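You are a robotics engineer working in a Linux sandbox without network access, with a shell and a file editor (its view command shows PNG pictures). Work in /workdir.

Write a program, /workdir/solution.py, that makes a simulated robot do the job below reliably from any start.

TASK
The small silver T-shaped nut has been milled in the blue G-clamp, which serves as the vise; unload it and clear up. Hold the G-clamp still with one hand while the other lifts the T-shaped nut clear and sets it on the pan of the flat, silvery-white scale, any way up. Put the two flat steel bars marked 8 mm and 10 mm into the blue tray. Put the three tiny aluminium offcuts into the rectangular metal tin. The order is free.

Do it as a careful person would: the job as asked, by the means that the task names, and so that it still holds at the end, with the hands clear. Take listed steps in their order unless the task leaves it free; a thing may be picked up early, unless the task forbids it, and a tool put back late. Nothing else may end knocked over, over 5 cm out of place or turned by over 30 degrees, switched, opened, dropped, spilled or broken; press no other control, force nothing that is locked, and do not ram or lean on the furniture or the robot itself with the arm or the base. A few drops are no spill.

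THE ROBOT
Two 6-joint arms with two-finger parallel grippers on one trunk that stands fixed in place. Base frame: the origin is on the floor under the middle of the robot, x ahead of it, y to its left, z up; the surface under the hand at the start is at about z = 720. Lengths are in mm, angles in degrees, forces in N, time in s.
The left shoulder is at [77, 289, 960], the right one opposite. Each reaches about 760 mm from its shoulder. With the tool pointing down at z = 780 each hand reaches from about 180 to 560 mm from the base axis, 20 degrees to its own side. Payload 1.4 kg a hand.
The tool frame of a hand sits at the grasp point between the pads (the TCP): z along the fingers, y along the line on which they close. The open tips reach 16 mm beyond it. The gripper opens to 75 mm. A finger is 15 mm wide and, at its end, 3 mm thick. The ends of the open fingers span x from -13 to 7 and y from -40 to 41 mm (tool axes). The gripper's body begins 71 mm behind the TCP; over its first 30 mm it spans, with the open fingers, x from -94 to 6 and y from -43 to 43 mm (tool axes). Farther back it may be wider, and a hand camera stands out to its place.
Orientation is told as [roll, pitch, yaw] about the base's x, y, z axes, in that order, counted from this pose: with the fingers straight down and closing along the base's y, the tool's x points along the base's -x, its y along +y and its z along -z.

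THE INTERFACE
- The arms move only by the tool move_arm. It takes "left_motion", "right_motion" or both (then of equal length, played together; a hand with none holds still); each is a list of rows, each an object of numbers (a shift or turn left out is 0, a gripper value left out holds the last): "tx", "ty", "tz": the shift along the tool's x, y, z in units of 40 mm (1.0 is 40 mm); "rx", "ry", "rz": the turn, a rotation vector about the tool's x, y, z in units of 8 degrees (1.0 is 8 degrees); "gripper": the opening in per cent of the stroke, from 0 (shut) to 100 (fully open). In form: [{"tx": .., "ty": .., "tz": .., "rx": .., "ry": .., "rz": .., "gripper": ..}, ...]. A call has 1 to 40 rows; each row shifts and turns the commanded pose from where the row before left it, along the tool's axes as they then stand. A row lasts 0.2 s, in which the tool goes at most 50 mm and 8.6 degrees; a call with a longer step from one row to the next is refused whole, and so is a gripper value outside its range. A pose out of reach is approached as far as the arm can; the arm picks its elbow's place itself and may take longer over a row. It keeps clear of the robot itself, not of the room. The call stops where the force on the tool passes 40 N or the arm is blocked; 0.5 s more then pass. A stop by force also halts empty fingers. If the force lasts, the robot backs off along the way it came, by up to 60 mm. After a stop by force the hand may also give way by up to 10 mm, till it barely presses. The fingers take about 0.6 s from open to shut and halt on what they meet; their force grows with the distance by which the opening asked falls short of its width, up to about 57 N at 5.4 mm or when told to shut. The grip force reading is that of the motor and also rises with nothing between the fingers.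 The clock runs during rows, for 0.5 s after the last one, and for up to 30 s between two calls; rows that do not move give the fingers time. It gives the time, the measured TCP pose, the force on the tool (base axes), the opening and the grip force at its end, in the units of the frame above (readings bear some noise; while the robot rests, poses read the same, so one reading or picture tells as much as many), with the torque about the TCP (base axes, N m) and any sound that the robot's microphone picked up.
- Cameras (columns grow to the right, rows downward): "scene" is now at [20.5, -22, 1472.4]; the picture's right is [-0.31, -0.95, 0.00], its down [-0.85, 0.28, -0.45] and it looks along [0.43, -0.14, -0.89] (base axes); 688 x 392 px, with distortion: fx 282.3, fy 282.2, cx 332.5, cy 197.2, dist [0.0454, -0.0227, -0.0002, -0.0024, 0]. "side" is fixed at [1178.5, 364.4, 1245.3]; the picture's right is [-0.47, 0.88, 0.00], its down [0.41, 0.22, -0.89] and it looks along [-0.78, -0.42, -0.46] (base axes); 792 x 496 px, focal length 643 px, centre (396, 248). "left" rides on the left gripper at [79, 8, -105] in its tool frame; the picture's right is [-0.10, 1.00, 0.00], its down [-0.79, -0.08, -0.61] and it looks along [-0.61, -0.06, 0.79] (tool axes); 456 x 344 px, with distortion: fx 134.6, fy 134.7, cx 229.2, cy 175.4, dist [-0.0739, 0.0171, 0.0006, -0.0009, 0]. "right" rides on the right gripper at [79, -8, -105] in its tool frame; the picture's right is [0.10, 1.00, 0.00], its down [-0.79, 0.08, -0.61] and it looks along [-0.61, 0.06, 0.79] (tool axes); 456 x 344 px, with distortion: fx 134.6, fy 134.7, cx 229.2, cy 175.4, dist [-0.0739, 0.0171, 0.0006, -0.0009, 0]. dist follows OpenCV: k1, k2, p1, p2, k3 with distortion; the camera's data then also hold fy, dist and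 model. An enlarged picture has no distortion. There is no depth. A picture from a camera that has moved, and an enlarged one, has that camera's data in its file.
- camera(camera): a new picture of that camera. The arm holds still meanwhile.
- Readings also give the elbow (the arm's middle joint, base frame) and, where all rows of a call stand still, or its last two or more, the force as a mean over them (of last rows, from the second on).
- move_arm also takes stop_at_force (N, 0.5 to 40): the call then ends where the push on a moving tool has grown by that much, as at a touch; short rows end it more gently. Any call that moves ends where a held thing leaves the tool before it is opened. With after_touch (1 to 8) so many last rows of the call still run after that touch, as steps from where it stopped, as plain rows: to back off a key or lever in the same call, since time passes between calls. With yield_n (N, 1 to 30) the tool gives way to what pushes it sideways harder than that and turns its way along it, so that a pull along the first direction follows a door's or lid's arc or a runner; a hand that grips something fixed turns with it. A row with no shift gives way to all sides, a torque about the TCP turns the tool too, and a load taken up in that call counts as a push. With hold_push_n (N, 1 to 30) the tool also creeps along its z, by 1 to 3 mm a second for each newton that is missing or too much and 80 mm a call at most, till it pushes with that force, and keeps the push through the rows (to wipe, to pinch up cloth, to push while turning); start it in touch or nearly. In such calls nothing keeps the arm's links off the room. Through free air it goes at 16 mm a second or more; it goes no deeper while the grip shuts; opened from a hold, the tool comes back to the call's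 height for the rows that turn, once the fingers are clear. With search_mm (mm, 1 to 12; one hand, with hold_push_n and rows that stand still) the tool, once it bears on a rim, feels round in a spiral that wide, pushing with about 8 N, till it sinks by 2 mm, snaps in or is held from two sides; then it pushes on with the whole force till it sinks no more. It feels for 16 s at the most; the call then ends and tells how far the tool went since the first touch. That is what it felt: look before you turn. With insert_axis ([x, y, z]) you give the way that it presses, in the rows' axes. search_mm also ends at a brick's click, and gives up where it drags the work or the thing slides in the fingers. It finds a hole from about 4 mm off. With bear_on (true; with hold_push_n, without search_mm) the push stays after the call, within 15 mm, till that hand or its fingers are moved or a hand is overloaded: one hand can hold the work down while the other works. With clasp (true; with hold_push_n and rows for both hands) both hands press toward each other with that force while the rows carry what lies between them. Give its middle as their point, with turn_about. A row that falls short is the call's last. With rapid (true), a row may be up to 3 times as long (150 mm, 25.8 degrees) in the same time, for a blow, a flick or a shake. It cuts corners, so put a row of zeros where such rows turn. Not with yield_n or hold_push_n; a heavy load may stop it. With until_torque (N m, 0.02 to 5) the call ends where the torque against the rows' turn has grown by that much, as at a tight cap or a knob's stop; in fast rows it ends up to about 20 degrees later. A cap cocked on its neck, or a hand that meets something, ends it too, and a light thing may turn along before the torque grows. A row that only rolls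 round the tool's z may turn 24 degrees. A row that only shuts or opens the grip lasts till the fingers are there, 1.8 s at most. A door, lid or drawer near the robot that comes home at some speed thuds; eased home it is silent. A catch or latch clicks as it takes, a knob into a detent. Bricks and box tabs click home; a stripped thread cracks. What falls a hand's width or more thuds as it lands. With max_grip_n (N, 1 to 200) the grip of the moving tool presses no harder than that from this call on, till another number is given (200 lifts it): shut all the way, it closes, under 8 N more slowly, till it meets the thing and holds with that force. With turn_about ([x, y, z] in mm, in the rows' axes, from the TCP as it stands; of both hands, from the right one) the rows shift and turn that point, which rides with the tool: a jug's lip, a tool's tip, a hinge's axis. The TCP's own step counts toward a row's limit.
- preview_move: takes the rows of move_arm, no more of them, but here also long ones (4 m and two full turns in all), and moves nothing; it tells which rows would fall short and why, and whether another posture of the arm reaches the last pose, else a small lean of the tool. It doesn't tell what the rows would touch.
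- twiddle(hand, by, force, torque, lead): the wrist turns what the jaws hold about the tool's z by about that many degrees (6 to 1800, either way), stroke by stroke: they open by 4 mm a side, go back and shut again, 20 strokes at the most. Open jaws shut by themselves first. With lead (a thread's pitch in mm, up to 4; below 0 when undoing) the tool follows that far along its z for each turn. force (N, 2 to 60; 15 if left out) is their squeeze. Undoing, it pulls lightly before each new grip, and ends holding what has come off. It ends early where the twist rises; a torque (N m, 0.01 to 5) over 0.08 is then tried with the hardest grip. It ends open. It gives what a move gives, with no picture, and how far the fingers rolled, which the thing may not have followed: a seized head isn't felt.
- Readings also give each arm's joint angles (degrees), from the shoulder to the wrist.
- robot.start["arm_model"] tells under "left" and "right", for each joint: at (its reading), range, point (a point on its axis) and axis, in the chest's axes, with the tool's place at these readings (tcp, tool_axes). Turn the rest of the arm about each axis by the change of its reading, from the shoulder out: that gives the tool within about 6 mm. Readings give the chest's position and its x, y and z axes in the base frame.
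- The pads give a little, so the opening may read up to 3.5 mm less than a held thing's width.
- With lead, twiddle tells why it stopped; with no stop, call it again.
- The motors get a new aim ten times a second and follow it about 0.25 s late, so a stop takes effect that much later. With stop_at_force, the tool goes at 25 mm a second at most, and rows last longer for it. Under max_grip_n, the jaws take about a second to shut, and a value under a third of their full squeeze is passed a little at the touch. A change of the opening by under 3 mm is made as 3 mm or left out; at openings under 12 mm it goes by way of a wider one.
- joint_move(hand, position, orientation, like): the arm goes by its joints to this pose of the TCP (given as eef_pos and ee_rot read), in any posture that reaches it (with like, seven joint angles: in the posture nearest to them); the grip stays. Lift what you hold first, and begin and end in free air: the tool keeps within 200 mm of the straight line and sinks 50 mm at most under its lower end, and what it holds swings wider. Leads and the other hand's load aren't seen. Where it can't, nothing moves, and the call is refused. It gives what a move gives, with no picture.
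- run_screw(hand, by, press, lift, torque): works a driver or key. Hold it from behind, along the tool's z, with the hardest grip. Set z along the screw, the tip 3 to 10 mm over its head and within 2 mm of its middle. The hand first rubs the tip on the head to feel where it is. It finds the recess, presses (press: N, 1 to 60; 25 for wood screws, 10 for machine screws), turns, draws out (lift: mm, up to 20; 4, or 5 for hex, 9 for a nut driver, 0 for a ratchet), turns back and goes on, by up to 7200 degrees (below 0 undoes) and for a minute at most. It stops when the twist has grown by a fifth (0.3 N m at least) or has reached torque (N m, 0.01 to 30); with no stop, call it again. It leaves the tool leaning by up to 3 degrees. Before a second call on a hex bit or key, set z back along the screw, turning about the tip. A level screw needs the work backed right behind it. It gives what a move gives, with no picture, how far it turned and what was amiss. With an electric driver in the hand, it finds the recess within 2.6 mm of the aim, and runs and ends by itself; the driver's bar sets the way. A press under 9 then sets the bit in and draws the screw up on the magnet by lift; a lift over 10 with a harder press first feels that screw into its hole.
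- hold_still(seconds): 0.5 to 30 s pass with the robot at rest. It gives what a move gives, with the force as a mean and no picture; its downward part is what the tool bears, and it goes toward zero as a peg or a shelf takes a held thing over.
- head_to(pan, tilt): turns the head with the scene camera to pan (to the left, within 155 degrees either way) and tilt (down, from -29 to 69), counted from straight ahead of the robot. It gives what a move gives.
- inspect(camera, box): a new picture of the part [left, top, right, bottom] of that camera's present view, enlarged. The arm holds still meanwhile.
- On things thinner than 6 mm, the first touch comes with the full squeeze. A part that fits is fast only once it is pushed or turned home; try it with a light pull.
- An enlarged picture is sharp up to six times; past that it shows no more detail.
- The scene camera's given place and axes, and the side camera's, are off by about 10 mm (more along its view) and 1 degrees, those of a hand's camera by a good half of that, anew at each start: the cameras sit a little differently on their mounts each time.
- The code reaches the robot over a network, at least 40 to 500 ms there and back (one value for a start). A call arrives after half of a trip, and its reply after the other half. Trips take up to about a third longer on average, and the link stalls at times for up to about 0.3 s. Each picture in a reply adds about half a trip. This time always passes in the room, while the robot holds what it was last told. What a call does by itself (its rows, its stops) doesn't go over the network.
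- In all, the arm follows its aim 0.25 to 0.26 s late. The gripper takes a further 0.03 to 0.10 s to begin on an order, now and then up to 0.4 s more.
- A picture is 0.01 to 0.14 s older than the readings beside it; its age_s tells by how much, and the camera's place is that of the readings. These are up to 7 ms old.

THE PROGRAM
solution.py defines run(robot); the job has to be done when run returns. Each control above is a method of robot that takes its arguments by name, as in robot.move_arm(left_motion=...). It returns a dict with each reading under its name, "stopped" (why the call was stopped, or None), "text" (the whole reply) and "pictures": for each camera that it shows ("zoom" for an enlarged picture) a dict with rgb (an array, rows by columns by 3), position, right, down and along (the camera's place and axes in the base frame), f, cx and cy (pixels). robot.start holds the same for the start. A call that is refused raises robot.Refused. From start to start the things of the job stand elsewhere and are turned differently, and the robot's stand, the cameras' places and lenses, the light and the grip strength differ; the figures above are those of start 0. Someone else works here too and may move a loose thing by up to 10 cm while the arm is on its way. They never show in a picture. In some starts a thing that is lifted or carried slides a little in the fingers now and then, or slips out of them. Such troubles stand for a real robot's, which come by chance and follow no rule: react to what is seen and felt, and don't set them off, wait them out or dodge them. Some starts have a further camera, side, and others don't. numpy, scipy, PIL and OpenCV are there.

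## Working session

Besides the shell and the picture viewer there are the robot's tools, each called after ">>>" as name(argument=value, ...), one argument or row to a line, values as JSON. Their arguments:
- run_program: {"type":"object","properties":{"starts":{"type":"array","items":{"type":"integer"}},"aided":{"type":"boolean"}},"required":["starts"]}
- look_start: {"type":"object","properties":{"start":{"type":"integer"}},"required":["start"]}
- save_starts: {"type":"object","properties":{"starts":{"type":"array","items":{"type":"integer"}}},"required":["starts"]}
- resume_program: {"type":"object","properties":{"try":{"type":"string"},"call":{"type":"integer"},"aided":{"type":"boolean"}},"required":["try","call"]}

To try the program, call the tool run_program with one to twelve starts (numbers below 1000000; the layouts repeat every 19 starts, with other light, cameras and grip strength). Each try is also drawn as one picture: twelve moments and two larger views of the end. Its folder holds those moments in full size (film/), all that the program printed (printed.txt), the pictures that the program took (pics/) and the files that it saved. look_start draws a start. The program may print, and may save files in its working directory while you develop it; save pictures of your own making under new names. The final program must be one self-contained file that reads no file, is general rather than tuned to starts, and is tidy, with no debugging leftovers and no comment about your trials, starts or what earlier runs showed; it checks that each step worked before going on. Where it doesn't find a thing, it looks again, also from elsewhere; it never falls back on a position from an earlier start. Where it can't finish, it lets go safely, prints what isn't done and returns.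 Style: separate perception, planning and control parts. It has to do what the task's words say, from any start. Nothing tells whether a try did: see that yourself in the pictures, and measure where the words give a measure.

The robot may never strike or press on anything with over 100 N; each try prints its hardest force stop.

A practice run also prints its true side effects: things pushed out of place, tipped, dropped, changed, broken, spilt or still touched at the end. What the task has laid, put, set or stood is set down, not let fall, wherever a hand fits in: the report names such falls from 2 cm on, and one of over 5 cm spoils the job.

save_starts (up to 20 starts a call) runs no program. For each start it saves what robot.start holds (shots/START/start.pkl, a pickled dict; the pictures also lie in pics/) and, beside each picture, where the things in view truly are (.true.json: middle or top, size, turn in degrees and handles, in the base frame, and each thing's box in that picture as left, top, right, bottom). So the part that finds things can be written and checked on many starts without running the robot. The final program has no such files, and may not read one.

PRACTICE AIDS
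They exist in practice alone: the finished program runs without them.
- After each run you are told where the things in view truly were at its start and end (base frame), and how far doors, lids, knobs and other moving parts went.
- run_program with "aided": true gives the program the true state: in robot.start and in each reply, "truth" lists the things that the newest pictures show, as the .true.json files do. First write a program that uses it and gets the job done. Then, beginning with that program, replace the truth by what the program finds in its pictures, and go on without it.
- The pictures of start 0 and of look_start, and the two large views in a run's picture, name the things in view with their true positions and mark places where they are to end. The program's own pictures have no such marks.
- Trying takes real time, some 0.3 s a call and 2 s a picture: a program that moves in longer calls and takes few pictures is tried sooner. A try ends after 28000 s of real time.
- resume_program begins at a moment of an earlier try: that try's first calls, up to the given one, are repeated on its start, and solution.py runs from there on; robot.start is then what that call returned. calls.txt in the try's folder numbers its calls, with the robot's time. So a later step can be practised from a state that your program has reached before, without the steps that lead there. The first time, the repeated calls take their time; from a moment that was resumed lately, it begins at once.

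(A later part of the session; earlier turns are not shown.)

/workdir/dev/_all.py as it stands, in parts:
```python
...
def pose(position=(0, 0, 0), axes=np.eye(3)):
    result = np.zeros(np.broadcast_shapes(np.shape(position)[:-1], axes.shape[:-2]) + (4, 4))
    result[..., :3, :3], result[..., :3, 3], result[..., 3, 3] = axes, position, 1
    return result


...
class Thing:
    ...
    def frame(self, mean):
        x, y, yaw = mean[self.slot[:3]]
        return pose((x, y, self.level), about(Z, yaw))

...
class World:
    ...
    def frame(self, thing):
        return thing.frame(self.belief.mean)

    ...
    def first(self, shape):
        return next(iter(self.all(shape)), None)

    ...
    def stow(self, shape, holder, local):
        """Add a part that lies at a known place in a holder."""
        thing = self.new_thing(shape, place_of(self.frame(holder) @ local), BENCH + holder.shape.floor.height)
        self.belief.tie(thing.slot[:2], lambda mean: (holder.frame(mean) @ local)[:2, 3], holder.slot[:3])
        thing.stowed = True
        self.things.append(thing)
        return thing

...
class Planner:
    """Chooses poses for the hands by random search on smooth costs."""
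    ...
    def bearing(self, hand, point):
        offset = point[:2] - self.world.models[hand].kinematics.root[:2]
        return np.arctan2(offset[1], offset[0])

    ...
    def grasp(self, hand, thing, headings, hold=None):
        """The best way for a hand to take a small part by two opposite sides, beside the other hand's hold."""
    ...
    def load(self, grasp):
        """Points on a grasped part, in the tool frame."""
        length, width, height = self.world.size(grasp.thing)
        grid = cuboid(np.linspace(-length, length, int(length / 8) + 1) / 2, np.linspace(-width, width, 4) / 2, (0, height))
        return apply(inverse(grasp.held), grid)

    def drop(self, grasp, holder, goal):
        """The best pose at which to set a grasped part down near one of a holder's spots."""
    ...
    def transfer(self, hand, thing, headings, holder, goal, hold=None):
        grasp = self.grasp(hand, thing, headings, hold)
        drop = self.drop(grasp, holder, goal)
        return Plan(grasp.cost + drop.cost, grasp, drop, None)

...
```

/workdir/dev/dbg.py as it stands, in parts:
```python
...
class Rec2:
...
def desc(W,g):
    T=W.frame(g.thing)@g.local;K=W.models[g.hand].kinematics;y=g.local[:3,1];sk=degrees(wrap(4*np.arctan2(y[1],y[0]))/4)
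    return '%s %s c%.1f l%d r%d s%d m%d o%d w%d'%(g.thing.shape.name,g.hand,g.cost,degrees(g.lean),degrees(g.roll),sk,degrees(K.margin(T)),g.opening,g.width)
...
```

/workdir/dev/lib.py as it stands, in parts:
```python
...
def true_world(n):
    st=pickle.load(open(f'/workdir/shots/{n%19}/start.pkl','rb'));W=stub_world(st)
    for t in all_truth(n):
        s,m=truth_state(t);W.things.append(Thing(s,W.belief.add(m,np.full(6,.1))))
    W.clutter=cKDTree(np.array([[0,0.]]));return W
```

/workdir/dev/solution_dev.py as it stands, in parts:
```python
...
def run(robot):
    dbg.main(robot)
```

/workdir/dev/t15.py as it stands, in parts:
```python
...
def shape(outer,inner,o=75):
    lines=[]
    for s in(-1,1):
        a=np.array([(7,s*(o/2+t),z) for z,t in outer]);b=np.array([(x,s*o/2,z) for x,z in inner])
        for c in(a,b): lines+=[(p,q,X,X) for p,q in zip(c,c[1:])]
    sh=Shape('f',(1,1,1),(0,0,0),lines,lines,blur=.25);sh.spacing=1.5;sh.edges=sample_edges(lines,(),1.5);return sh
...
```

>>> run_program(
  starts=[2045,2015,2017,2018,2019,2020],
  aided=true,
)

```text
start 2045: the program ran to its end; ended at 603 s after 315 calls; force stops 0; side effects: none; picture: runs/021_start2045/film.png
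truly, at the start (base frame, mm): g clamp middle [527.0, 251.0, 733.0], turned 45.0 degrees; t-slot nut middle [573.0, 279.0, 729.0], turned -45.0 degrees; parts scale pan top [733.0, -12.0, 738.0], turned 45.0 degrees; steel parallel middle [401.0, 124.0, 725.0], turned -67.0 degrees; hardware tray middle [580.0, 71.0, 735.0], turned 45.0 degrees; steel parallel middle [689.0, 146.0, 724.0], turned -132.0 degrees; aluminium offcut middle [556.0, 573.0, 726.0], turned -54.0 degrees; offcut tin middle [245.0, 517.0, 745.0], turned 35.0 degrees; aluminium offcut middle [293.0, 343.0, 726.0], turned -80.0 degrees; aluminium offcut middle [275.0, 298.0, 726.0], turned -65.0 degrees
truly, at the end (base frame, mm): g clamp middle [529.0, 252.0, 733.0], turned 42.0 degrees; t-slot nut middle [673.0, 8.0, 749.0], turned -35.0 degrees; parts scale pan top [733.0, -12.0, 738.0], turned 45.0 degrees; steel parallel middle [555.0, 48.0, 729.0], turned -28.0 degrees; hardware tray middle [580.0, 71.0, 735.0], turned 45.0 degrees; steel parallel middle [611.0, 89.0, 728.0], turned 159.0 degrees; aluminium offcut middle [245.0, 520.0, 730.0], turned -26.0 degrees; offcut tin middle [245.0, 517.0, 745.0], turned 35.0 degrees; aluminium offcut middle [213.0, 493.0, 730.0], turned 13.0 degrees; aluminium offcut middle [278.0, 539.0, 730.0], turned 37.0 degrees; aluminium test block middle [148.0, 884.0, 740.0], turned -40.0 degrees
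truly, parts that move: parts scale tare button slides from 0 (shut) to 2 (open) mm: -0 at the start, -0 to -0 on the way, -0 at the end
Setback: the left arm stopped in row 5 (left hand): the held thing left the tool; the commanded pose is now the measured one.
Setback: the nut was lost on the way.
Done: 3 x offcut to the tin.
Done: 2 x bar to the tray.
Done: 1 x nut to the scale.

start 2015: the program ran to its end; ended at 472 s after 272 calls; force stops 0; side effects: none; picture: runs/021_start2015/film.png
truly, at the start (base frame, mm): g clamp middle [550.0, -65.0, 733.0], turned 0.0 degrees; t-slot nut middle [602.0, -78.0, 729.0], turned -90.0 degrees; parts scale pan top [510.0, -397.0, 738.0], turned 0.0 degrees; steel parallel middle [410.0, 45.0, 725.0], turned 1.0 degrees; hardware tray middle [460.0, -230.0, 735.0], turned 0.0 degrees; steel parallel middle [595.0, -156.0, 724.0], turned -168.0 degrees; aluminium offcut middle [718.0, 234.0, 726.0], turned -62.0 degrees; offcut tin middle [502.0, 278.0, 745.0], turned 140.0 degrees; aluminium offcut middle [521.0, 151.0, 726.0], turned -156.0 degrees; aluminium offcut middle [559.0, 14.0, 726.0], turned -161.0 degrees; parts scale middle [510.0, -415.0, 729.0], turned 0.0 degrees; parts scale tare button middle [565.0, -501.0, 739.0], slid to -0.0 (shut 0.0, open 2.0); spanner middle [710.0, -165.0, 725.0], turned -78.0 degrees
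truly, at the end (base frame, mm): g clamp middle [552.0, -67.0, 733.0], turned 0.0 degrees; t-slot nut middle [512.0, -396.0, 747.0], turned -105.0 degrees; parts scale pan top [510.0, -397.0, 738.0], turned 0.0 degrees; steel parallel middle [431.0, -232.0, 729.0], turned 1.0 degrees; hardware tray middle [460.0, -230.0, 735.0], turned 0.0 degrees; steel parallel middle [502.0, -229.0, 728.0], turned -95.0 degrees; aluminium offcut middle [535.0, 255.0, 730.0], turned -114.0 degrees; offcut tin middle [502.0, 278.0, 745.0], turned 140.0 degrees; aluminium offcut middle [471.0, 305.0, 730.0], turned -127.0 degrees; aluminium offcut middle [506.0, 279.0, 730.0], turned -120.0 degrees
truly, parts that move: parts scale tare button slides from 0 (shut) to 2 (open) mm: -0 at the start, -0 to -0 on the way, -0 at the end
Setback: the bar is not where it was.
Done: 3 x offcut to the tin.
Done: 2 x bar to the tray.
Done: 1 x nut to the scale.

start 2017: the program ran to its end; ended at 440 s after 250 calls; force stops 0; side effects: none; picture: runs/021_start2017/film.png
truly, at the start (base frame, mm): g clamp middle [550.0, -108.0, 733.0], turned 0.0 degrees; t-slot nut middle [602.0, -121.0, 729.0], turned -90.0 degrees; parts scale pan top [510.0, -440.0, 738.0], turned 0.0 degrees; steel parallel middle [506.0, -11.0, 725.0], turned 92.0 degrees; hardware tray middle [454.0, -266.0, 735.0], turned -174.0 degrees; steel parallel middle [592.0, -303.0, 724.0], turned 0.0 degrees; aluminium offcut middle [703.0, 170.0, 726.0], turned 34.0 degrees; offcut tin middle [426.0, 172.0, 745.0], turned 142.0 degrees; aluminium offcut middle [603.0, 56.0, 726.0], turned -61.0 degrees; aluminium offcut middle [606.0, 99.0, 726.0], turned -174.0 degrees; parts scale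 middle [510.0, -458.0, 729.0], turned 0.0 degrees
truly, at the end (base frame, mm): g clamp middle [549.0, -108.0, 733.0], turned 0.0 degrees; t-slot nut middle [511.0, -440.0, 747.0], turned -113.0 degrees; parts scale pan top [510.0, -440.0, 738.0], turned 0.0 degrees; steel parallel middle [495.0, -269.0, 729.0], turned 93.0 degrees; hardware tray middle [454.0, -266.0, 735.0], turned -174.0 degrees; steel parallel middle [421.0, -269.0, 728.0], turned 6.0 degrees; aluminium offcut middle [433.0, 173.0, 730.0], turned 64.0 degrees; offcut tin middle [426.0, 172.0, 745.0], turned 142.0 degrees; aluminium offcut middle [398.0, 198.0, 730.0], turned -38.0 degrees; aluminium offcut middle [461.0, 141.0, 730.0], turned -132.0 degrees
truly, parts that move: parts scale tare button slides from 0 (shut) to 2 (open) mm: -0 at the start, -0 to -0 on the way, -0 at the end
Done: 3 x offcut to the tin.
Done: 2 x bar to the tray.
Done: 1 x nut to the scale.

start 2018: the program ran to its end; ended at 573 s after 350 calls; force stops 0; side effects: none; picture: runs/021_start2018/film.png
truly, at the start (base frame, mm): g clamp middle [550.0, -145.0, 733.0], turned 0.0 degrees; t-slot nut middle [602.0, -158.0, 729.0], turned -90.0 degrees; parts scale pan top [510.0, -477.0, 738.0], turned 0.0 degrees; steel parallel middle [414.0, -16.0, 725.0], turned 33.0 degrees; hardware tray middle [460.0, -310.0, 735.0], turned 0.0 degrees; steel parallel middle [610.0, -266.0, 724.0], turned 68.0 degrees; aluminium offcut middle [660.0, 161.0, 726.0], turned 14.0 degrees; offcut tin middle [546.0, 306.0, 745.0], turned 126.0 degrees; aluminium offcut middle [545.0, -46.0, 726.0], turned 178.0 degrees; aluminium offcut middle [590.0, 87.0, 726.0], turned -127.0 degrees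; parts scale middle [510.0, -495.0, 729.0], turned 0.0 degrees; spanner middle [710.0, -245.0, 725.0], turned -78.0 degrees
truly, at the end (base frame, mm): g clamp middle [552.0, -146.0, 733.0], turned 0.0 degrees; t-slot nut middle [508.0, -476.0, 747.0], turned 157.0 degrees; parts scale pan top [510.0, -477.0, 738.0], turned 0.0 degrees; steel parallel middle [422.0, -315.0, 729.0], turned -91.0 degrees; hardware tray middle [460.0, -310.0, 735.0], turned 0.0 degrees; steel parallel middle [492.0, -308.0, 728.0], turned -2.0 degrees; aluminium offcut middle [573.0, 274.0, 730.0], turned -45.0 degrees; offcut tin middle [546.0, 306.0, 745.0], turned 126.0 degrees; aluminium offcut middle [542.0, 307.0, 730.0], turned -162.0 degrees; aluminium offcut middle [522.0, 341.0, 730.0], turned -139.0 degrees
truly, parts that move: parts scale tare button slides from 0 (shut) to 2 (open) mm: -0 at the start, -0 to -0 on the way, -0 at the end
Setback: the bar is not where it was.
Setback: the right arm stopped in row 7 (right hand): the held thing left the tool; the commanded pose is now the measured one.
Done: 3 x offcut to the tin.
Done: 2 x bar to the tray.
Done: 1 x nut to the scale.

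start 2019: the program ran to its end; ended at 485 s after 287 calls; force stops 0; side effects: none; picture: runs/021_start2019/film.png
truly, at the start (base frame, mm): g clamp middle [500.0, -123.0, 733.0], turned 0.0 degrees; t-slot nut middle [552.0, -136.0, 729.0], turned -90.0 degrees; parts scale pan top [460.0, -455.0, 738.0], turned 0.0 degrees; steel parallel middle [342.0, -20.0, 725.0], turned -1.0 degrees; hardware tray middle [410.0, -288.0, 735.0], turned 0.0 degrees; steel parallel middle [543.0, -260.0, 724.0], turned 151.0 degrees; aluminium offcut middle [663.0, 133.0, 726.0], turned 162.0 degrees; offcut tin middle [375.0, 227.0, 745.0], turned -15.0 degrees; aluminium offcut middle [513.0, 99.0, 726.0], turned 12.0 degrees; aluminium offcut middle [372.0, 77.0, 726.0], turned -77.0 degrees; parts scale middle [460.0, -473.0, 729.0], turned 0.0 degrees
truly, at the end (base frame, mm): g clamp middle [499.0, -123.0, 733.0], turned -1.0 degrees; t-slot nut middle [463.0, -455.0, 747.0], turned -114.0 degrees; parts scale pan top [460.0, -455.0, 738.0], turned 0.0 degrees; steel parallel middle [373.0, -289.0, 729.0], turned -88.0 degrees; hardware tray middle [410.0, -288.0, 735.0], turned 0.0 degrees; steel parallel middle [441.0, -290.0, 728.0], turned -180.0 degrees; aluminium offcut middle [412.0, 217.0, 730.0], turned 166.0 degrees; offcut tin middle [375.0, 227.0, 745.0], turned -15.0 degrees; aluminium offcut middle [335.0, 241.0, 730.0], turned -13.0 degrees; aluminium offcut middle [371.0, 230.0, 730.0], turned -104.0 degrees
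truly, parts that move: parts scale tare button slides from 0 (shut) to 2 (open) mm: -0 at the start, -0 to -0 on the way, -0 at the end
No way was found to take the bar to the tray.
Done: 3 x offcut to the tin.
Done: 2 x bar to the tray.
Done: 1 x nut to the scale.

start 2020: the program ran to its end; ended at 485 s after 258 calls; force stops 0; side effects: none; picture: runs/021_start2020/film.png
truly, at the start (base frame, mm): g clamp middle [550.0, -240.0, 733.0], turned 0.0 degrees; t-slot nut middle [602.0, -253.0, 729.0], turned -90.0 degrees; parts scale pan top [510.0, -572.0, 738.0], turned 0.0 degrees; steel parallel middle [377.0, -211.0, 725.0], turned -57.0 degrees; hardware tray middle [430.0, -392.0, 735.0], turned 13.0 degrees; steel parallel middle [609.0, -418.0, 724.0], turned 14.0 degrees; aluminium offcut middle [725.0, 91.0, 726.0], turned -153.0 degrees; offcut tin middle [415.0, 126.0, 745.0], turned -140.0 degrees; aluminium offcut middle [558.0, 20.0, 726.0], turned -69.0 degrees; aluminium offcut middle [453.0, -25.0, 726.0], turned -172.0 degrees
truly, at the end (base frame, mm): g clamp middle [548.0, -239.0, 733.0], turned -7.0 degrees; t-slot nut middle [509.0, -573.0, 747.0], turned -121.0 degrees; parts scale pan top [510.0, -572.0, 738.0], turned 0.0 degrees; steel parallel middle [397.0, -400.0, 729.0], turned 137.0 degrees; hardware tray middle [430.0, -392.0, 735.0], turned 13.0 degrees; steel parallel middle [462.0, -383.0, 728.0], turned -45.0 degrees; aluminium offcut middle [458.0, 141.0, 730.0], turned -70.0 degrees; offcut tin middle [421.0, 122.0, 745.0], turned -139.0 degrees; aluminium offcut middle [420.0, 124.0, 730.0], turned -50.0 degrees; aluminium offcut middle [392.0, 98.0, 730.0], turned -139.0 degrees
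truly, parts that move: parts scale tare button slides from 0 (shut) to 2 (open) mm: -0 at the start, -0 to -0 on the way, -0 at the end
Done: 3 x offcut to the tin.
Done: 2 x bar to the tray.
Done: 1 x nut to the scale.
```

```bash
cd /workdir; rm dev/PROBE; for d in runs/021_*; do echo $d; grep PROBE $d/dbg.txt | cut -d' ' -f4- | cut -c1-150; done; grep -n "PRINT\|TAKE\|SET\|GIVE\|verify" runs/021_start2045/dbg.txt | tail -14 | cut -c1-180;  grep -n "PRINT\|TAKE\|admit scene bar" runs/021_start2019/dbg.txt | cut -c1-180
```

```text
runs/021_start2015
offcut left lean 30 [565.  18.] 1.8/0 1.6/1 1.6/1 1.6/1 1.5/2 1.4/3 1.4/4 1.5/4
offcut left lean 48 [720. 232.] 1.6/0 1.5/1 1.7/-0 1.2/2 1.2/1 1.3/2 1.7/1 1.2/3
offcut left lean 18 [529. 153.] 1.0/0 1.0/0 0.9/2 0.8/2 0.9/2 0.8/3 0.8/4 0.7/4
bar right lean 16 [415.  45.] 0.9/3 -0.3/4 -0.3/4 -0.4/4 -0.5/4 -0.7/6 -0.8/6 -0.8/6
bar right lean 21 [ 591. -235.] 2.6/-0 0.4/0 0.3/0 0.1/1 0.1/2 0.1/2 -0.0/3 -0.0/3
nut right lean 22 [600. -79.] 0.6/2 0.6/3 0.5/3 0.4/3 0.5/4 0.4/4 0.3/5 -0.0/5
runs/021_start2017
offcut left lean 48 [700. 180.] 1.2/0 1.1/1 0.8/1 0.9/1 0.7/2 1.2/-1 0.5/3 0.4/2
offcut left lean 35 [608. 109.] 1.1/1 1.0/1 0.9/1 0.8/2 1.0/2 1.0/3 0.8/3 0.6/4
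offcut left lean 30 [605.  65.] 1.3/-1 1.2/-0 1.0/1 1.0/2 1.0/2 0.9/2 0.5/3 0.4/3
bar right lean 15 [ 596. -300.] 2.3/1 2.2/-0 2.2/1 2.1/1 2.0/3 1.9/3 1.9/4 1.8/4
bar right lean 19 [511. -10.] 2.3/-0 2.3/-1 2.2/1 2.2/1 2.1/1 2.0/1 1.9/3 1.6/3
nut right lean 20 [ 605. -117.] 2.9/-1 2.5/0 2.3/2 2.2/2 2.4/2 2.2/3 2.0/2 2.0/3
runs/021_start2018
offcut left lean 30 [550. -44.] 2.3/1 2.3/-0 1.9/1 1.9/2 1.8/3 1.7/3 1.6/4 1.4/4
offcut left lean 32 [666. 163.] 1.6/0 1.6/1 1.3/2 1.2/2 1.1/3 1.0/3 1.0/3 1.1/3
offcut left lean 20 [597.  91.] 6.0/1 5.8/1 5.3/2 4.0/1 4.2/3 3.8/1 2.8/3 2.7/4
bar right lean 10 [ 594. -332.] 3.0/0 2.9/1 2.8/1 2.8/1 2.8/2 2.6/3 2.6/3 2.4/3
bar right lean 14 [417. -16.] 1.7/2 1.6/1 1.5/2 1.4/3 1.3/4 1.2/4 1.1/5 1.0/5
nut right lean 16 [ 604. -158.] 4.5/2 4.5/2 4.3/2 4.2/3 4.1/3 4.1/5 4.0/3 3.9/5
nut right lean 18 [ 601. -174.] 1.4/0 1.4/1 1.3/2 1.3/2 1.0/1 1.0/2 0.6/3 0.5/3
runs/021_start2019
offcut left lean 19 [367.  74.] 3.1/3 3.0/2 2.9/3 2.8/4 2.8/5 2.7/6 2.3/7 2.2/8
offcut left lean 15 [509.  95.] 3.9/1 3.8/1 3.7/-0 3.6/2 3.5/2 3.4/3 3.4/3 3.3/3
offcut left lean 36 [659. 130.] 2.8/0 2.7/2 2.5/2 2.4/2 2.3/1 2.6/2 2.5/4 2.4/4
bar right lean 21 [ 536. -263.] 0.5/2 0.4/2 0.2/4 0.1/5 0.1/4 -0.0/5 -0.0/6 -0.2/6
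nut right lean 17 [ 547. -140.] 2.7/-0 2.7/0 2.6/-0 2.5/1 2.4/1 2.4/2 2.4/3 2.3/4
bar right lean 12 [340. -22.] -0.1/0 -0.1/0 -0.2/1 -0.2/2 -0.4/3 -0.6/4 -0.5/5 -0.8/7
runs/021_start2020
offcut right lean 25 [559.  15.] 2.2/-1 1.7/0 1.6/1 1.6/0 1.4/2 1.3/2 1.2/3 1.2/3
offcut right lean 18 [454. -30.] 2.2/0 2.1/0 2.0/2 1.9/2 1.6/3 1.6/5 1.5/4 1.3/6
offcut left lean 51 [723.  91.] 1.0/0 0.7/0 0.7/0 0.7/1 0.5/2 0.2/2 0.6/1 0.4/2
bar right lean 24 [ 606. -423.] 1.8/-1 1.7/0 1.5/1 1.4/2 1.3/2 1.2/2 1.0/3 0.8/2
bar right lean 17 [ 381. -217.] 2.2/0 1.9/2 1.8/3 1.6/3 1.6/6 1.3/7 1.2/8
nut right lean 13 [ 603. -258.] 1.2/-1 1.2/-0 1.1/1 0.9/2 1.0/1 0.8/2 0.7/2 0.5/3
runs/021_start2045
offcut left lean 22 [553. 579.] 0.4/3 0.6/2 0.5/2 0.4/2 0.3/3 0.1/3 0.1/3 0.1/3
offcut left lean 19 [277. 306.] 2.3/5 2.3/6 2.2/9
offcut left lean 14 [297. 352.] 2.9/1 2.9/4 2.7/6 2.6/8
bar left lean 18 [406. 131.] 1.2/2 1.1/2 1.0/3 0.9/5 0.8/6 0.6/7
bar left lean 45 [688. 151.] 0.6/1 0.5/0 0.3/2 0.8/0 0.3/1 0.1/2 0.1/3 0.4/1
nut left lean 16 [577. 288.] 2.8/1 2.6/1 2.6/2 2.5/2 2.4/2 2.3/2 2.3/3 2.1/4
nut left lean 1 [535. 276.] 2.7/0 2.6/2 2.4/1 2.3/2 2.3/1 2.0/3 2.0/3 1.8/2
155:[192 347s] TAKE clamp right c9.7 l50 r-9 s-3 m26 o30 w11
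165:[202 369s] TAKE nut left c8.3 l16 r1 s21 m0 o53 w21
180:[224 403s] SET scale c7.9 [-34.  54.  27.]
183:[225 405s] PRINT Setback: the left arm stopped in row 5 (left hand): the held thing left the tool; the commanded pose is now the measured one.
184:[225 405s] PRINT Setback: the nut was lost on the way.
201:[256 456s] verify nut True
204:[258 494s] TAKE clamp right c4.5 l50 r-12 s0 m23 o31 w11
213:[268 516s] TAKE nut left c19.9 l1 r9 s-1 m9 o42 w25
230:[292 551s] SET scale c13.0 [-29.  51.  31.]
243:[303 570s] GIVE WAY left [687. 180. 856.]
251:[313 592s] verify nut True
254:[315 603s] PRINT Done: 3 x offcut to the tin.
255:[315 603s] PRINT Done: 2 x bar to the tray.
256:[315 603s] PRINT Done: 1 x nut to the scale.
12:[24 17s] admit scene bar want 2 cands 0.91 0.72 0.33 0.31 0.20 -> [ 538. -260.](-5.4 -0.3 0°) [337. -20.](-4.7 -0.1 -0°)
28:[44 74s] TAKE offcut left c0.0 l19 r0 s0 m57 o43 w19
58:[78 127s] TAKE offcut left c0.0 l15 r0 s1 m39 o40 w17
87:[113 180s] TAKE offcut left c0.6 l36 r0 s0 m16 o42 w19
116:[148 242s] TAKE bar right c0.1 l21 r0 s0 m55 o58 w34
140:[178 286s] PRINT No way was found to take the bar to the tray.
143:[180 315s] TAKE clamp left c12.0 l49 r18 s-31 m27 o43 w21
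152:[190 337s] TAKE nut right c2.9 l17 r7 s3 m39 o46 w21
189:[249 409s] admit scene bar want 1 cands 0.86 0.32 0.26 0.16 -> [339. -23.](-2.9 -3.2 -0°)
195:[255 433s] TAKE bar right c0.1 l12 r0 s-1 m59 o59 w35
221:[287 485s] PRINT Done: 3 x offcut to the tin.
222:[287 485s] PRINT Done: 2 x bar to the tray.
223:[287 485s] PRINT Done: 1 x nut to the scale.
```

```bash
cd /workdir; grep -A14 "TAKE clamp" runs/021_start2020/dbg.txt | cut -c1-220; sed -n 128,141p runs/021_start2019/dbg.txt | cut -c1-250; cat dev/t24.py; python3 dev/t24.py runs/02[01]_*
```

```text
[208 387s] TAKE clamp left c23.5 l52 r-20 s-7 m4 o39 w21
[210 399s]  travel left to [ 542.9 -200.9  815.1] err [-1.3 -0.6 -0.6] open 38.0
[212 399s] observe left clamp 0.81/353(3.7 -4.9 -0°) nut 0.72/175(3.1 -4.7 0°)
[213 402s]   step left to [ 542.8 -200.6  786.1] err [-1.1  2.2 -1.7] ang 0.5 open 38.0
[214 402s] observe left clamp 0.64/156(3.7 -4.8 -0°) nut 0.75/80(3.1 -4.6 0°)
[215 404s]   step left to [ 542.8 -200.5  759.1] err [-0.8  0.9 -1.2] ang 0.6 open 38.0
[216 405s]   step left to [ 543.1 -200.9  750.6] err [-0.9 -0.1  0.3] ang 0.4 open 38.0
[217 407s]   step left to [ 543.4 -200.7  743.2] err [0.4 0.8 0.6] ang 0.3 open 38.0
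[218 409s] grip left 0 -> 20.9 force 15.2
[218 409s] TAKE nut right c1.5 l13 r4 s-1 m3 o46 w21
[219 416s]  travel right to [ 602.2 -258.5  810.5] err [1.9 0.9 0.5] open 46.7
[221 416s] observe right clamp 0.74/273(3.7 -6.9 1°) nut 0.90/210(3.8 -3.4 0°)
[222 419s]   step right to [ 602.9 -257.3  781.5] err [-0.4 -1.1  0.1] ang 0.3 open 46.7
[223 419s] observe right clamp 0.70/131(3.9 -7.2 1°) nut 0.93/113(4.0 -3.9 0°)
[224 421s]   step right to [ 603.1 -257.8  754.5] err [-0.7 -1.  -1.6] ang 0.2 open 46.7
[168 272s]   step right to [ 538.2 -263.3  809.5] err [-4.6 -0.5 -7.6] ang 1.5 open 34.2
[168 272s] SET tray c0.1 [32. -0.  5.]
[169 275s]  travel right to [ 433.4 -292.5  815.7] err [-4.5 -0.9 -3.7] open 34.2
[170 275s] observe right scale 0.79/80(-6.2 -3.9 -1°) tray 1.00/66(-4.7 -3.9 -0°) clamp 0.61/210(-2.0 -4.6 -1°) nut 0.57/43(-2.6 -4.6 -1°)
[171 277s]   step right to [ 433.5 -292.4  788.7] err [-6.1  0.1 -5.1] ang 1.5 open 34.2
[172 279s]   step right to [ 434.7 -292.4  762.9] err [-7.2  0.2 -5. ] ang 1.5 open 34.2
[173 280s]   step right to [ 435.9 -292.5  753.1] err [-4.9 -0.1 -4. ] ang 1.3 open 34.2
[174 282s]   step right to [ 436.9 -292.4  746.7] err [-1.  -1.  -2.2] ang 0.4 open 34.2
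[175 283s] grip right 50 -> 50.2 force 0.0
[176 286s]   step right to [ 435.9 -293.4  816.7] err [-1.  -0.7  0.3] ang 0.1 open 50.2
[178 286s] observe right scale 0.93/107(-6.2 -3.9 -1°) tray 1.00/145(-4.7 -3.9 -0°) clamp 0.68/215(-2.0 -4.6 -1°) nut 0.62/62(-2.6 -4.6 -1°)
[178 286s] admit right bar want 1 cands 0.73@4 -> [ 436. -294.]@4(-5.1 -4.1 0°)
[178 286s] PRINT No way was found to take the bar to the tray.
[178 286s]  park right
from lib import *
for run in sys.argv[1:]:
    L=pickle.load(open(f'runs/{run}/log.pkl','rb'));last={};out=[]
    for i,(n,k,r) in enumerate(L):
        for t in r.get('truth') or []:
            if t['name'] in('g clamp','t-slot nut'):
                v=(t['centre'],t['yaw'])
                if last.get(t['name'])!=v: out.append('%d %s %s %s'%(i,t['name'][0],[int(x) for x in v[0]],v[1]));last[t['name']]=v
    print(run,' | '.join(out))Traceback (most recent call last):
  File "/workdir/dev/t24.py", line 3, in <module>
    L=pickle.load(open(f'runs/{run}/log.pkl','rb'));last={};out=[]
                  ~~~~^^^^^^^^^^^^^^^^^^^^^^^^^^^^
FileNotFoundError: [Errno 2] No such file or directory: 'runs/runs/020_start2014/log.pkl'
```

```bash
cd /workdir; sed -i "s|^for run in sys.argv\[1:\]:|for run in [a.split('/')[-1] for a in sys.argv[1:]]:|" dev/t24.py; python3 dev/t24.py runs/02[01]_* | cut -c1-330; grep -h "TAKE clamp" runs/02[01]_*/dbg.txt; sed -n 114,118p runs/021_start2019/dbg.txt | cut -c1-250; grep -A40 "TAKE nut" runs/021_start2020/dbg.txt | cut -c1-200 | tail -28
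```

```text
020_start2014 0 g [550, -82, 733] 0.0 | 0 t [602, -95, 729] -90.0 | 160 g [549, -82, 733] 0.0 | 169 t [602, -94, 729] -88.0 | 170 t [601, -95, 798] -87.0 | 171 t [507, -407, 815] -104.0 | 173 t [507, -411, 790] -104.0 | 174 t [506, -411, 765] -104.0 | 175 t [505, -411, 753] -104.0 | 176 t [512, -413, 750] -104.0 | 177 t [512, -4
020_start2016 0 g [500, -148, 733] 0.0 | 0 t [552, -161, 729] -90.0 | 164 g [500, -150, 733] 0.0 | 173 t [552, -160, 729] -90.0 | 174 t [550, -161, 794] -89.0 | 175 t [464, -480, 816] -118.0 | 177 t [462, -480, 793] -118.0 | 178 t [462, -480, 767] -118.0 | 179 t [461, -480, 755] -118.0 | 180 t [464, -481, 751] -118.0 | 181 t [46
020_start2023 0 g [550, 30, 733] 0.0 | 0 t [602, 17, 729] -90.0 | 170 t [604, 19, 729] -87.0 | 171 t [599, 17, 787] -87.0 | 172 t [508, -296, 816] -100.0 | 174 t [504, -300, 790] -100.0 | 175 t [504, -300, 764] -100.0 | 176 t [507, -300, 755] -100.0 | 177 t [509, -301, 750] -100.0 | 178 g [551, 30, 733] 0.0 | 178 t [509, -300, 7
020_start2026 0 g [527, 251, 733] 45.0 | 0 t [573, 279, 729] -45.0 | 318 g [526, 251, 733] 45.0 | 322 g [527, 251, 733] 45.0 | 327 t [568, 281, 729] -23.0 | 328 t [567, 280, 796] -23.0 | 329 t [675, -17, 816] 46.0 | 331 t [676, -18, 792] 46.0 | 332 t [679, -20, 770] 46.0 | 333 t [678, -19, 764] 46.0 | 335 g [527, 252, 733] 45.0 
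020_start2029 0 g [500, 26, 733] 0.0 | 0 t [552, 13, 729] -90.0 | 178 g [502, 25, 733] 0.0 | 189 t [553, 15, 729] -90.0 | 190 t [548, 13, 789] -90.0 | 191 t [457, -303, 818] -93.0 | 193 t [454, -305, 789] -93.0 | 194 t [455, -305, 764] -94.0 | 195 t [455, -305, 754] -94.0 | 196 t [457, -306, 748] -94.0 | 197 t [456, -306, 747] -
020_start2032 0 g [450, -100, 733] 0.0 | 0 t [502, -113, 729] -90.0 | 184 g [449, -100, 733] 0.0 | 193 t [502, -111, 729] -86.0 | 194 t [499, -113, 793] -86.0 | 195 t [404, -430, 818] -114.0 | 197 t [406, -431, 791] -115.0 | 198 t [406, -431, 764] -115.0 | 199 t [407, -431, 755] -115.0 | 200 t [407, -431, 748] -115.0 | 201 t [40
021_start2015 0 g [550, -65, 733] 0.0 | 0 t [602, -78, 729] -90.0 | 236 g [552, -67, 733] 0.0 | 255 t [602, -78, 729] -88.0 | 256 t [602, -78, 801] -88.0 | 257 t [510, -392, 814] -105.0 | 259 t [508, -393, 786] -105.0 | 260 t [512, -396, 763] -105.0 | 261 t [511, -396, 752] -105.0 | 262 t [512, -396, 748] -105.0 | 263 t [512, -3
021_start2017 0 g [550, -108, 733] 0.0 | 0 t [602, -121, 729] -90.0 | 210 g [549, -108, 734] 0.0 | 211 g [549, -108, 733] 0.0 | 233 t [602, -120, 729] -91.0 | 234 t [600, -121, 792] -91.0 | 235 t [510, -439, 815] -113.0 | 237 t [507, -438, 788] -113.0 | 238 t [508, -439, 764] -113.0 | 239 t [509, -439, 752] -113.0 | 240 t [511, 
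021_start2018 0 g [550, -145, 733] 0.0 | 0 t [602, -158, 729] -90.0 | 245 g [549, -144, 734] 0.0 | 246 g [549, -144, 734] 1.0 | 264 g [549, -145, 734] 1.0 | 268 t [603, -161, 729] -88.0 | 269 t [601, -175, 729] -132.0 | 273 g [549, -145, 733] 1.0 | 274 g [550, -145, 733] 1.0 | 312 g [552, -146, 733] 1.0 | 313 g [552, -146, 733] 
021_start2019 0 g [500, -123, 733] 0.0 | 0 t [552, -136, 729] -90.0 | 190 g [499, -123, 733] 0.0 | 191 g [499, -123, 733] -1.0 | 213 t [552, -137, 729] -88.0 | 214 t [551, -137, 791] -88.0 | 215 t [457, -449, 816] -114.0 | 217 t [456, -450, 790] -114.0 | 218 t [458, -451, 766] -114.0 | 219 t [455, -452, 753] -114.0 | 220 t [463,
021_start2020 0 g [550, -240, 733] 0.0 | 0 t [602, -253, 729] -90.0 | 218 g [547, -240, 733] -6.0 | 226 g [547, -240, 733] -7.0 | 241 g [548, -239, 733] -6.0 | 241 t [602, -264, 729] -92.0 | 242 t [599, -264, 793] -92.0 | 243 g [548, -239, 733] -7.0 | 243 t [504, -571, 816] -121.0 | 245 t [507, -572, 790] -121.0 | 246 t [506, -5
021_start2045 0 g [527, 251, 733] 45.0 | 0 t [573, 279, 729] -45.0 | 202 g [528, 251, 733] 42.0 | 211 g [529, 251, 733] 42.0 | 223 t [569, 282, 729] -21.0 | 224 t [568, 282, 795] -21.0 | 225 t [538, 274, 730] 109.0 | 268 g [528, 251, 733] 41.0 | 274 g [529, 251, 733] 41.0 | 291 t [541, 274, 732] 126.0 | 292 g [529, 252, 733] 41.
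[150 299s] TAKE clamp left c12.3 l49 r19 s-31 m18 o42 w21
[154 311s] TAKE clamp left c9.5 l48 r-19 s-3 m54 o38 w21
[150 342s] TAKE clamp left c19.7 l50 r19 s-10 m32 o40 w21
[308 566s] TAKE clamp right c8.3 l51 r-5 s0 m32 o28 w11
[169 265s] TAKE clamp left c17.0 l51 r17 s-13 m31 o45 w21
[174 320s] TAKE clamp left c10.3 l50 r15 s-31 m27 o44 w21
[226 385s] TAKE clamp left c14.4 l48 r20 s-32 m13 o39 w21
[200 347s] TAKE clamp left c11.5 l50 r20 s-32 m11 o45 w21
[235 351s] TAKE clamp left c10.8 l50 r19 s-30 m-2 o42 w21
[302 489s] TAKE clamp left c6.3 l49 r14 s-11 m28 o44 w21
[180 315s] TAKE clamp left c12.0 l49 r18 s-31 m27 o43 w21
[208 387s] TAKE clamp left c23.5 l52 r-20 s-7 m4 o39 w21
[192 347s] TAKE clamp right c9.7 l50 r-9 s-3 m26 o30 w11
[258 494s] TAKE clamp right c4.5 l50 r-12 s0 m23 o31 w11
[146 232s]  park left
[147 241s]  travel left to [  65.4  548.3 1001.1] err [ 1.4 -2.2  1.9] open 34.7
[148 242s] TAKE bar right c0.1 l21 r0 s0 m55 o58 w34
[149 248s]  travel right to [ 536.3 -262.8  810.5] err [ 0.2  2.8 -1. ] open 59.0
[151 248s] observe right scale 0.94/59(-6.2 -3.8 -1°) tray 1.00/63(-4.7 -3.9 -0°) clamp 0.95/43(-2.1 -4.4 -1°) bar 0.85/197(-3.6 -4.5 -1°) nut 0.81/119(-2.6 -4.4 -1°)
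[228 428s]   step right to [ 602.3 -257.7  736. ] err [ 1.6 -1.5  4.8] ang 0.5 open 46.4
[236 437s] PROBE nut right lean 13 [ 603. -258.] 1.2/-1 1.2/-0 1.1/1 0.9/2 1.0/1 0.8/2 0.7/2 0.5/3
[237 438s]   step right to [ 603.1 -257.8  744.5] err [-1.1  0.3  1.1] ang 0.3 open 46.7
[238 440s]   step right to [ 603.1 -257.8  738.5] err [0.8 0.4 5.1] ang 0.2 open 46.7
[239 442s]   step right to [ 602.8 -258.   737.3] err [ 0.9 -1.3  4.1] ang 0.2 open 46.7
[240 444s]   step right to [ 602.5 -257.4  736.1] err [ 1.2 -0.4  4.5] ang 0.2 open 46.7
[241 445s] grip right 0 -> 21.3 force 56.5
[242 447s]   step right to [ 605.2 -266.5  810.1] err [-2.2 -0.3 -3.8] ang 0.6 open 21.3
[242 447s] SET scale c0.0 [ 1. 17. 19.]
[243 451s]  travel right to [ 509.3 -575.   829.9] err [-3.9 -0.7 -1.1] open 21.3
[244 451s] observe right scale 0.82/167(1.5 -2.5 0°) tray 0.97/39(2.5 -3.8 -1°) bar 0.74/48(1.9 -4.0 -0°)
[245 453s]   step right to [ 509.3 -575.2  802.9] err [-0.9 -0.7 -2.1] ang 0.5 open 21.3
[246 455s]   step right to [ 509.7 -574.9  776.8] err [-2.1  0.8 -0.8] ang 0.7 open 21.3
[247 456s]   step right to [ 510.4 -575.4  765.8] err [-2.7  1.4 -2.1] ang 0.7 open 21.3
[248 458s]   step right to [ 511.  -575.9  759.3] err [-0.3  0.3  0.1] ang 0.4 open 21.3
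[249 459s] grip right 37 -> 37.2 force 0.1
[250 462s]   step right to [ 511.  -575.4  831.5] err [-0.   0.7  0.3] ang 0.4 open 37.2
[252 462s] observe right scale 0.89/271(1.9 -2.6 0°) tray 0.97/29(2.6 -3.7 -1°) bar 0.67/32(2.1 -4.0 -0°)
[252 462s] admit right nut want 1 cands 0.80@18 -> [ 512. -577.]@18(2.6 -3.6 1°)
[252 462s]  park left
[253 465s] grip left 37 -> 36.9 force 0.0
[255 477s]  travel left to [ 63.2 551.1 999.4] err [ 0.8 -0.7 -0.3] open 36.9
[256 478s]  park right
[257 483s]  travel right to [  67.  -535.5  992.3] err [-0.5  1.5  2.3] open 37.2
[258 484s] PRINT Done: 3 x offcut to the tin.
[258 484s] PRINT Done: 2 x bar to the tray.
[258 484s] PRINT Done: 1 x nut to the scale.
[258 484s] END cpu 59 real 902 mem 563
```

```bash
cd /workdir; cat > dev/replay.py <<'E'
"""Replays a logged run offline (same source needed); stops at call N and hands over the job."""
import os,sys
os.makedirs('/tmp/rp',exist_ok=True)
sys.path.insert(0,'/workdir/dev')
from dbg import *
class Stop(BaseException): pass
class Fake:
    class Refused(Exception): pass
    def __init__(s,L,upto): s.L=L;s.i=0;s.start=L[0][2];s.upto=upto
    def __getattr__(s,n):
        def f(**k):
            s.i+=1
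            if s.i>s.upto: raise Stop
            assert s.L[s.i][0]==n,(s.i,n,s.L[s.i][0]);return s.L[s.i][2]
        return f
def replay(run,upto):
    L=load(run);os.chdir('/tmp/rp');open('dbg.txt','w');R=Rec2(Fake(L,upto));J=Job(R)
    try: J.run()
    except Stop: pass
    os.chdir('/workdir');return J,L
E
touch dev/PROBE; cat > /tmp/t1.py <<'E'
import sys;sys.path.insert(0,'/workdir/dev')
from replay import *
J,L=replay('021_start2019',178);W=J.world;P=J.planner
pickle.dump((W,),open('/tmp/w.pkl','wb')) if 0 else 0
for t in W.things: print(t.shape.name,t.level,t.stowed,W.belief.mean[t.slot])
t=[t for t in W.all(BAR[0]) if not t.stowed][0]
for k in range(3):
  for h in HANDS:
    p=P.transfer(h,t,P.bearing(h,W.frame(t)[:3,3])+radians([-132,132]),W.first(TRAY),GOALS[1]);print(desc(W,p.grasp),p.drop.cost,(p.drop.local@inverse(p.grasp.held))[:3,3])
E
python3 /tmp/t1.py; rm dev/PROBE; tail -n 3 /tmp/rp/dbg.txt | cut -c1-200
```

```text
Setback: the left hand missed the offcut.
Setback: the left arm did not get where it was sent.
Setback: the left arm did not get where it was sent.
Setback: the left arm did not get where it was sent.
Setback: the left arm did not get where it was sent.
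Setback: the left arm did not get where it was sent.
[68 112s]  park left
[69 116s] PRINT Setback: the left arm did not get where it was sent.
[69 116s]  park leftTraceback (most recent call last):
  File "/tmp/t1.py", line 3, in <module>
    J,L=replay('021_start2019',178);W=J.world;P=J.planner
        ~~~~~~^^^^^^^^^^^^^^^^^^^^^
  File "/workdir/dev/replay.py", line 18, in replay
    try: J.run()
         ~~~~~^^
  File "/workdir/dev/_all.py", line 1755, in run
    self.make_safe()
    ~~~~~~~~~~~~~~^^
  File "/workdir/dev/_all.py", line 1782, in make_safe
    if all([self.attempt(hand.withdraw) for hand in highest_first]):
            ~~~~~~~~~~~~^^^^^^^^^^^^^^^
  File "/workdir/dev/dbg.py", line 81, in att
    action(*a);return True
    ~~~~~~^^^^
  File "/workdir/dev/dbg.py", line 47, in new
    r=old(s,*a,**k)
  File "/workdir/dev/_all.py", line 1554, in withdraw
    self.travel(self.model.tool(self.arm.kinematics.parking))
    ~~~~~~~~~~~^^^^^^^^^^^^^^^^^^^^^^^^^^^^^^^^^^^^^^^^^^^^^^
  File "/workdir/dev/dbg.py", line 47, in new
    r=old(s,*a,**k)
  File "/workdir/dev/_all.py", line 1538, in travel
    self.arm.follow(self.model.reading(route), opening=opening, rest=2)
    ~~~~~~~~~~~~~~~^^^^^^^^^^^^^^^^^^^^^^^^^^^^^^^^^^^^^^^^^^^^^^^^^^^^
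  File "/workdir/dev/_all.py", line 1470, in follow
    self.send(rows)
    ~~~~~~~~~^^^^^^
  File "/workdir/dev/_all.py", line 1432, in send
    reply = self.robot.move_arm(**{self.hand + "_motion": rows[first:first + self.ROWS_PER_CALL]}, **options)
  File "/workdir/dev/dbg.py", line 21, in f
    try: r=getattr(s.r,n)(**k)
           ~~~~~~~~~~~~~~^^^^^
  File "/workdir/dev/replay.py", line 14, in f
    assert s.L[s.i][0]==n,(s.i,n,s.L[s.i][0]);return s.L[s.i][2]
           ^^^^^^^^^^^^^^
AssertionError: (70, 'move_arm', 'inspect')
```

```bash
cd /workdir; diff <(cut -c1-170 /tmp/rp/dbg.txt) <(cut -c1-170 runs/021_start2019/dbg.txt) | head -20
```

```text
15c15
< [27 36s] observe right scale 0.94/320(-4.2 0.5 -0°) tray 0.97/179(-4.8 0.3 0°) clamp 0.64/164(-3.4 1.0 0°) nut 0.59/58(-3.3 1.5 -0°) bar 0.91/146(-3.1 1.3 0°)
---
> [27 36s] observe right scale 0.94/321(-4.0 0.5 -0°) tray 0.96/179(-4.6 0.3 0°) clamp 0.62/162(-3.3 1.0 0°) nut 0.59/58(-3.1 1.4 -0°) bar 0.91/143(-2.9 1.2 0°)
17,19c17,19
< [30 41s] observe right scale 0.99/104(-3.8 1.7 -0°) tray 0.96/279(-3.8 1.3 0°) clamp 0.70/241(-2.1 1.6 -0°) tin 0.73/8(-3.1 4.9 -0°) nut 0.53/82(-2.0 2.0 -0°) bar 0.80/13
< [31 46s]  travel right to [ 336.8 -143.5  860.3] err [-0.8  0.8  2.5] open 75.0
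< [33 46s] observe right scale 0.85/111(-2.8 2.0 -0°) tray 0.95/266(-3.5 1.4 0°) clamp 0.76/348(-2.5 2.0 0°) nut 0.71/72(-2.5 2.7 -0°) bar 0.91/74(-2.1 2.4 0°) bar 0.48/115
---
> [30 41s] observe right scale 0.99/104(-3.7 1.7 -0°) tray 0.96/279(-3.7 1.2 0°) clamp 0.70/241(-2.0 1.6 -0°) tin 0.70/7(-3.0 4.9 -0°) nut 0.52/84(-1.9 2.0 -0°) bar 0.80/13
> [31 46s]  travel right to [ 336.8 -143.5  860.3] err [-0.7  0.8  2.5] open 75.0
> [33 46s] observe right scale 0.86/111(-2.5 2.0 0°) tray 0.95/266(-3.3 1.4 0°) clamp 0.76/348(-2.4 2.0 0°) nut 0.71/72(-2.3 2.7 -0°) bar 0.89/74(-1.9 2.5 0°) bar 0.47/113(
21c21
< [34 54s]  travel right to [  57.5 -548.2  998.3] err [ 0.8  0.5 -1.4] open 75.0
---
> [34 54s]  travel right to [  57.7 -548.4  998.4] err [ 0.8  0.5 -1.4] open 75.0
23c23
< [38 62s] observe left scale 0.76/54 tray 0.88/106(-5.0 -2.5 -0°) clamp 0.68/223(-2.7 -2.5 -0°) tin 0.88/74(-2.6 1.1 -0°) nut 0.52/39(-2.9 -2.2 -0°) bar 0.58/197(-1.1 -1.2
---
> [38 62s] observe left scale 0.75/55 tray 0.87/106(-4.8 -2.5 -0°) clamp 0.67/222(-2.6 -2.4 -0°) tin 0.88/74(-2.7 1.1 -0°) nut 0.52/39(-2.8 -2.1 -0°) bar 0.58/197(-1.1 -1.2
```

```bash
cd /workdir; grep -n "observe" runs/021_start2019/dbg.txt | sed -n '4,16p' | cut -c1-260; cat > /tmp/t1.py <<'E'
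import sys;sys.path.insert(0,'/workdir/dev')
from dbg import *
W=true_world(2019);P=Planner(W)
for t in list(W.things):
    if t.shape in OFFCUT or (t.shape in BAR and W.frame(t)[0,3]>500): W.things.remove(t)
H=W.first(TRAY);W.stow(BAR[0],H,pose([31,-2,4]))
t=[t for t in W.all(BAR[0]) if not t.stowed][0]
for k in range(4):
  for h in HANDS:
    p=P.transfer(h,t,P.bearing(h,W.frame(t)[:3,3])+radians([-132,132]),W.first(TRAY),GOALS[1]);print(desc(W,p.grasp),p.drop.cost,(p.drop.local@inverse(p.grasp.held))[:3,3])
E
python3 /tmp/t1.py
```

```text
23:[38 62s] observe left scale 0.75/55 tray 0.87/106(-4.8 -2.5 -0°) clamp 0.67/222(-2.6 -2.4 -0°) tin 0.88/74(-2.7 1.1 -0°) nut 0.52/39(-2.8 -2.1 -0°) bar 0.58/197(-1.1 -1.2 -0°) offcut 0.88/81(-2.8 -0.5 -1°) offcut 0.65/87(-1.7 -0.2 -0°) offcut 0.83/71(-0.1 -
25:[41 68s] observe left scale 1.00/6 tray 0.71/32(-5.1 -3.5 -0°) clamp 0.45/104(-2.5 -3.7 -0°) tin 0.83/281(-1.5 -0.2 -1°) nut 0.45/25(-2.8 -3.6 -1°) bar 0.64/24(-3.5 -3.8 -0°) bar 0.92/53(-0.6 -2.2 -0°) offcut 0.84/50(-2.1 -1.6 -1°) offcut 0.67/26(-1.2 -1.8 
27:[44 74s] observe left scale 0.69/161(-4.7 -3.7 -0°) tray 0.96/266(-4.2 -4.1 -0°) clamp 0.67/362(-2.3 -4.0 -0°) nut 0.60/95(-2.5 -3.7 -0°) bar 0.89/62(-2.8 -3.9 -0°) bar 0.38/96(-0.7 -3.1 0°) offcut 0.64/16(-0.4 -2.6 -0°)
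30:[47 82s] observe left clamp 0.57/168(-2.3 -4.0 -0°) tin 0.86/112(-1.9 -0.9 -1°) nut 0.33/56(-2.6 -3.9 -1°) bar 0.39/175(-0.5 -2.8 -0°) offcut 0.77/95(-2.2 -2.3 -2°) offcut 0.76/36(-1.4 -2.3 -0°) offcut 0.82/20(0.1 -2.9 -0°)
33:[49 86s] observe left clamp 0.63/104(-2.3 -4.1 -0°) tin 0.98/46(-1.9 -0.9 -1°) bar 0.23/85(-0.6 -2.8 -0°) offcut 0.80/51(-2.2 -2.3 -1°) offcut 0.98/32(-1.4 -2.4 -0°) offcut 0.87/28(0.0 -3.1 -0°) nut 0.81/40(-2.7 -4.0 -1°)
49:[70 116s] observe left scale 0.51/11 tray 0.69/31(-4.6 -4.1 -0°) clamp 0.55/153(-2.2 -4.3 -0°) tin 0.96/98(-1.6 -1.2 -1°) bar 0.78/40(-3.2 -4.3 -0°) offcut 0.85/17(-1.2 -2.7 -0°) offcut 0.76/14(0.3 -3.5 -0°) nut 0.46/33(-2.6 -4.2 -1°) bar 0.83/70(-0.3 -3.0 
56:[78 127s] observe left tray 0.76/9(-4.5 -4.1 -0°) clamp 0.46/149(-2.0 -4.3 -0°) tin 0.96/168(-1.4 -1.2 -1°) bar 0.82/44(-3.1 -4.4 -0°) offcut 0.95/16(0.5 -3.6 -0°) nut 0.52/37(-2.4 -4.3 -1°) bar 0.76/49(-0.1 -3.0 -0°)
60:[81 134s] observe left clamp 0.41/50(-2.0 -4.6 -0°) tin 0.82/28(-1.1 -1.4 -1°) offcut 0.92/94(-0.9 -3.1 -0°) offcut 0.86/29(0.7 -4.1 -0°)
62:[83 137s] observe left offcut 0.96/51(-1.0 -3.1 -0°) offcut 0.92/42(0.6 -4.1 0°)
77:[104 167s] observe left scale 0.63/12 tray 0.69/43(-4.7 -4.2 -0°) clamp 0.55/142(-2.0 -4.6 -1°) tin 0.92/85(-0.8 -1.4 -1°) bar 0.85/36(-3.3 -4.7 -1°) offcut 0.69/8(0.9 -4.2 0°) nut 0.41/32(-2.4 -4.6 -1°) bar 0.76/79(0.1 -3.2 -0°) offcut 0.57/13(-0.2 -1.7 0°
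85:[113 180s] observe left tray 0.81/15(-4.6 -4.2 -0°) clamp 0.56/151(-1.9 -4.6 -1°) tin 0.96/161(-0.7 -1.5 -1°) bar 0.78/41(-3.3 -4.7 -1°) offcut 0.95/15(0.9 -4.3 0°) nut 0.41/37(-2.4 -4.7 -1°) bar 0.79/73(0.2 -3.2 -0°) offcut 0.95/87(-0.1 -1.7 0°)
89:[116 188s] observe left offcut 0.89/100(0.8 -4.3 -0°)
91:[118 191s] observe left offcut 0.85/47(0.6 -4.3 -0°)
bar left c0.2 l16 r0 s0 m59 o55 w35 20.67171204811907 [-33.22   4.4   22.31]
bar right c0.0 l18 r0 s0 m62 o58 w35 2.1493418565374 [-39.4   -2.18   7.39]
bar left c0.1 l11 r0 s0 m52 o57 w35 28.772705314689382 [-34.87   5.65  25.17]
bar right c0.1 l15 r0 s0 m61 o58 w35 2.144492283803425 [-39.04   0.54   5.81]
bar left c0.3 l30 r0 s0 m55 o58 w35 7.782537699022537 [-36.16   0.95  14.43]
bar right c0.2 l14 r0 s0 m62 o56 w35 2.1222773429403055 [-39.91  -1.89   6.24]
bar left c0.0 l15 r0 s0 m57 o58 w35 22.99243036499598 [-35.74   5.06  22.13]
bar right c0.0 l18 r0 s0 m61 o59 w35 2.079770282577317 [-39.47  -1.74   6.8 ]
```

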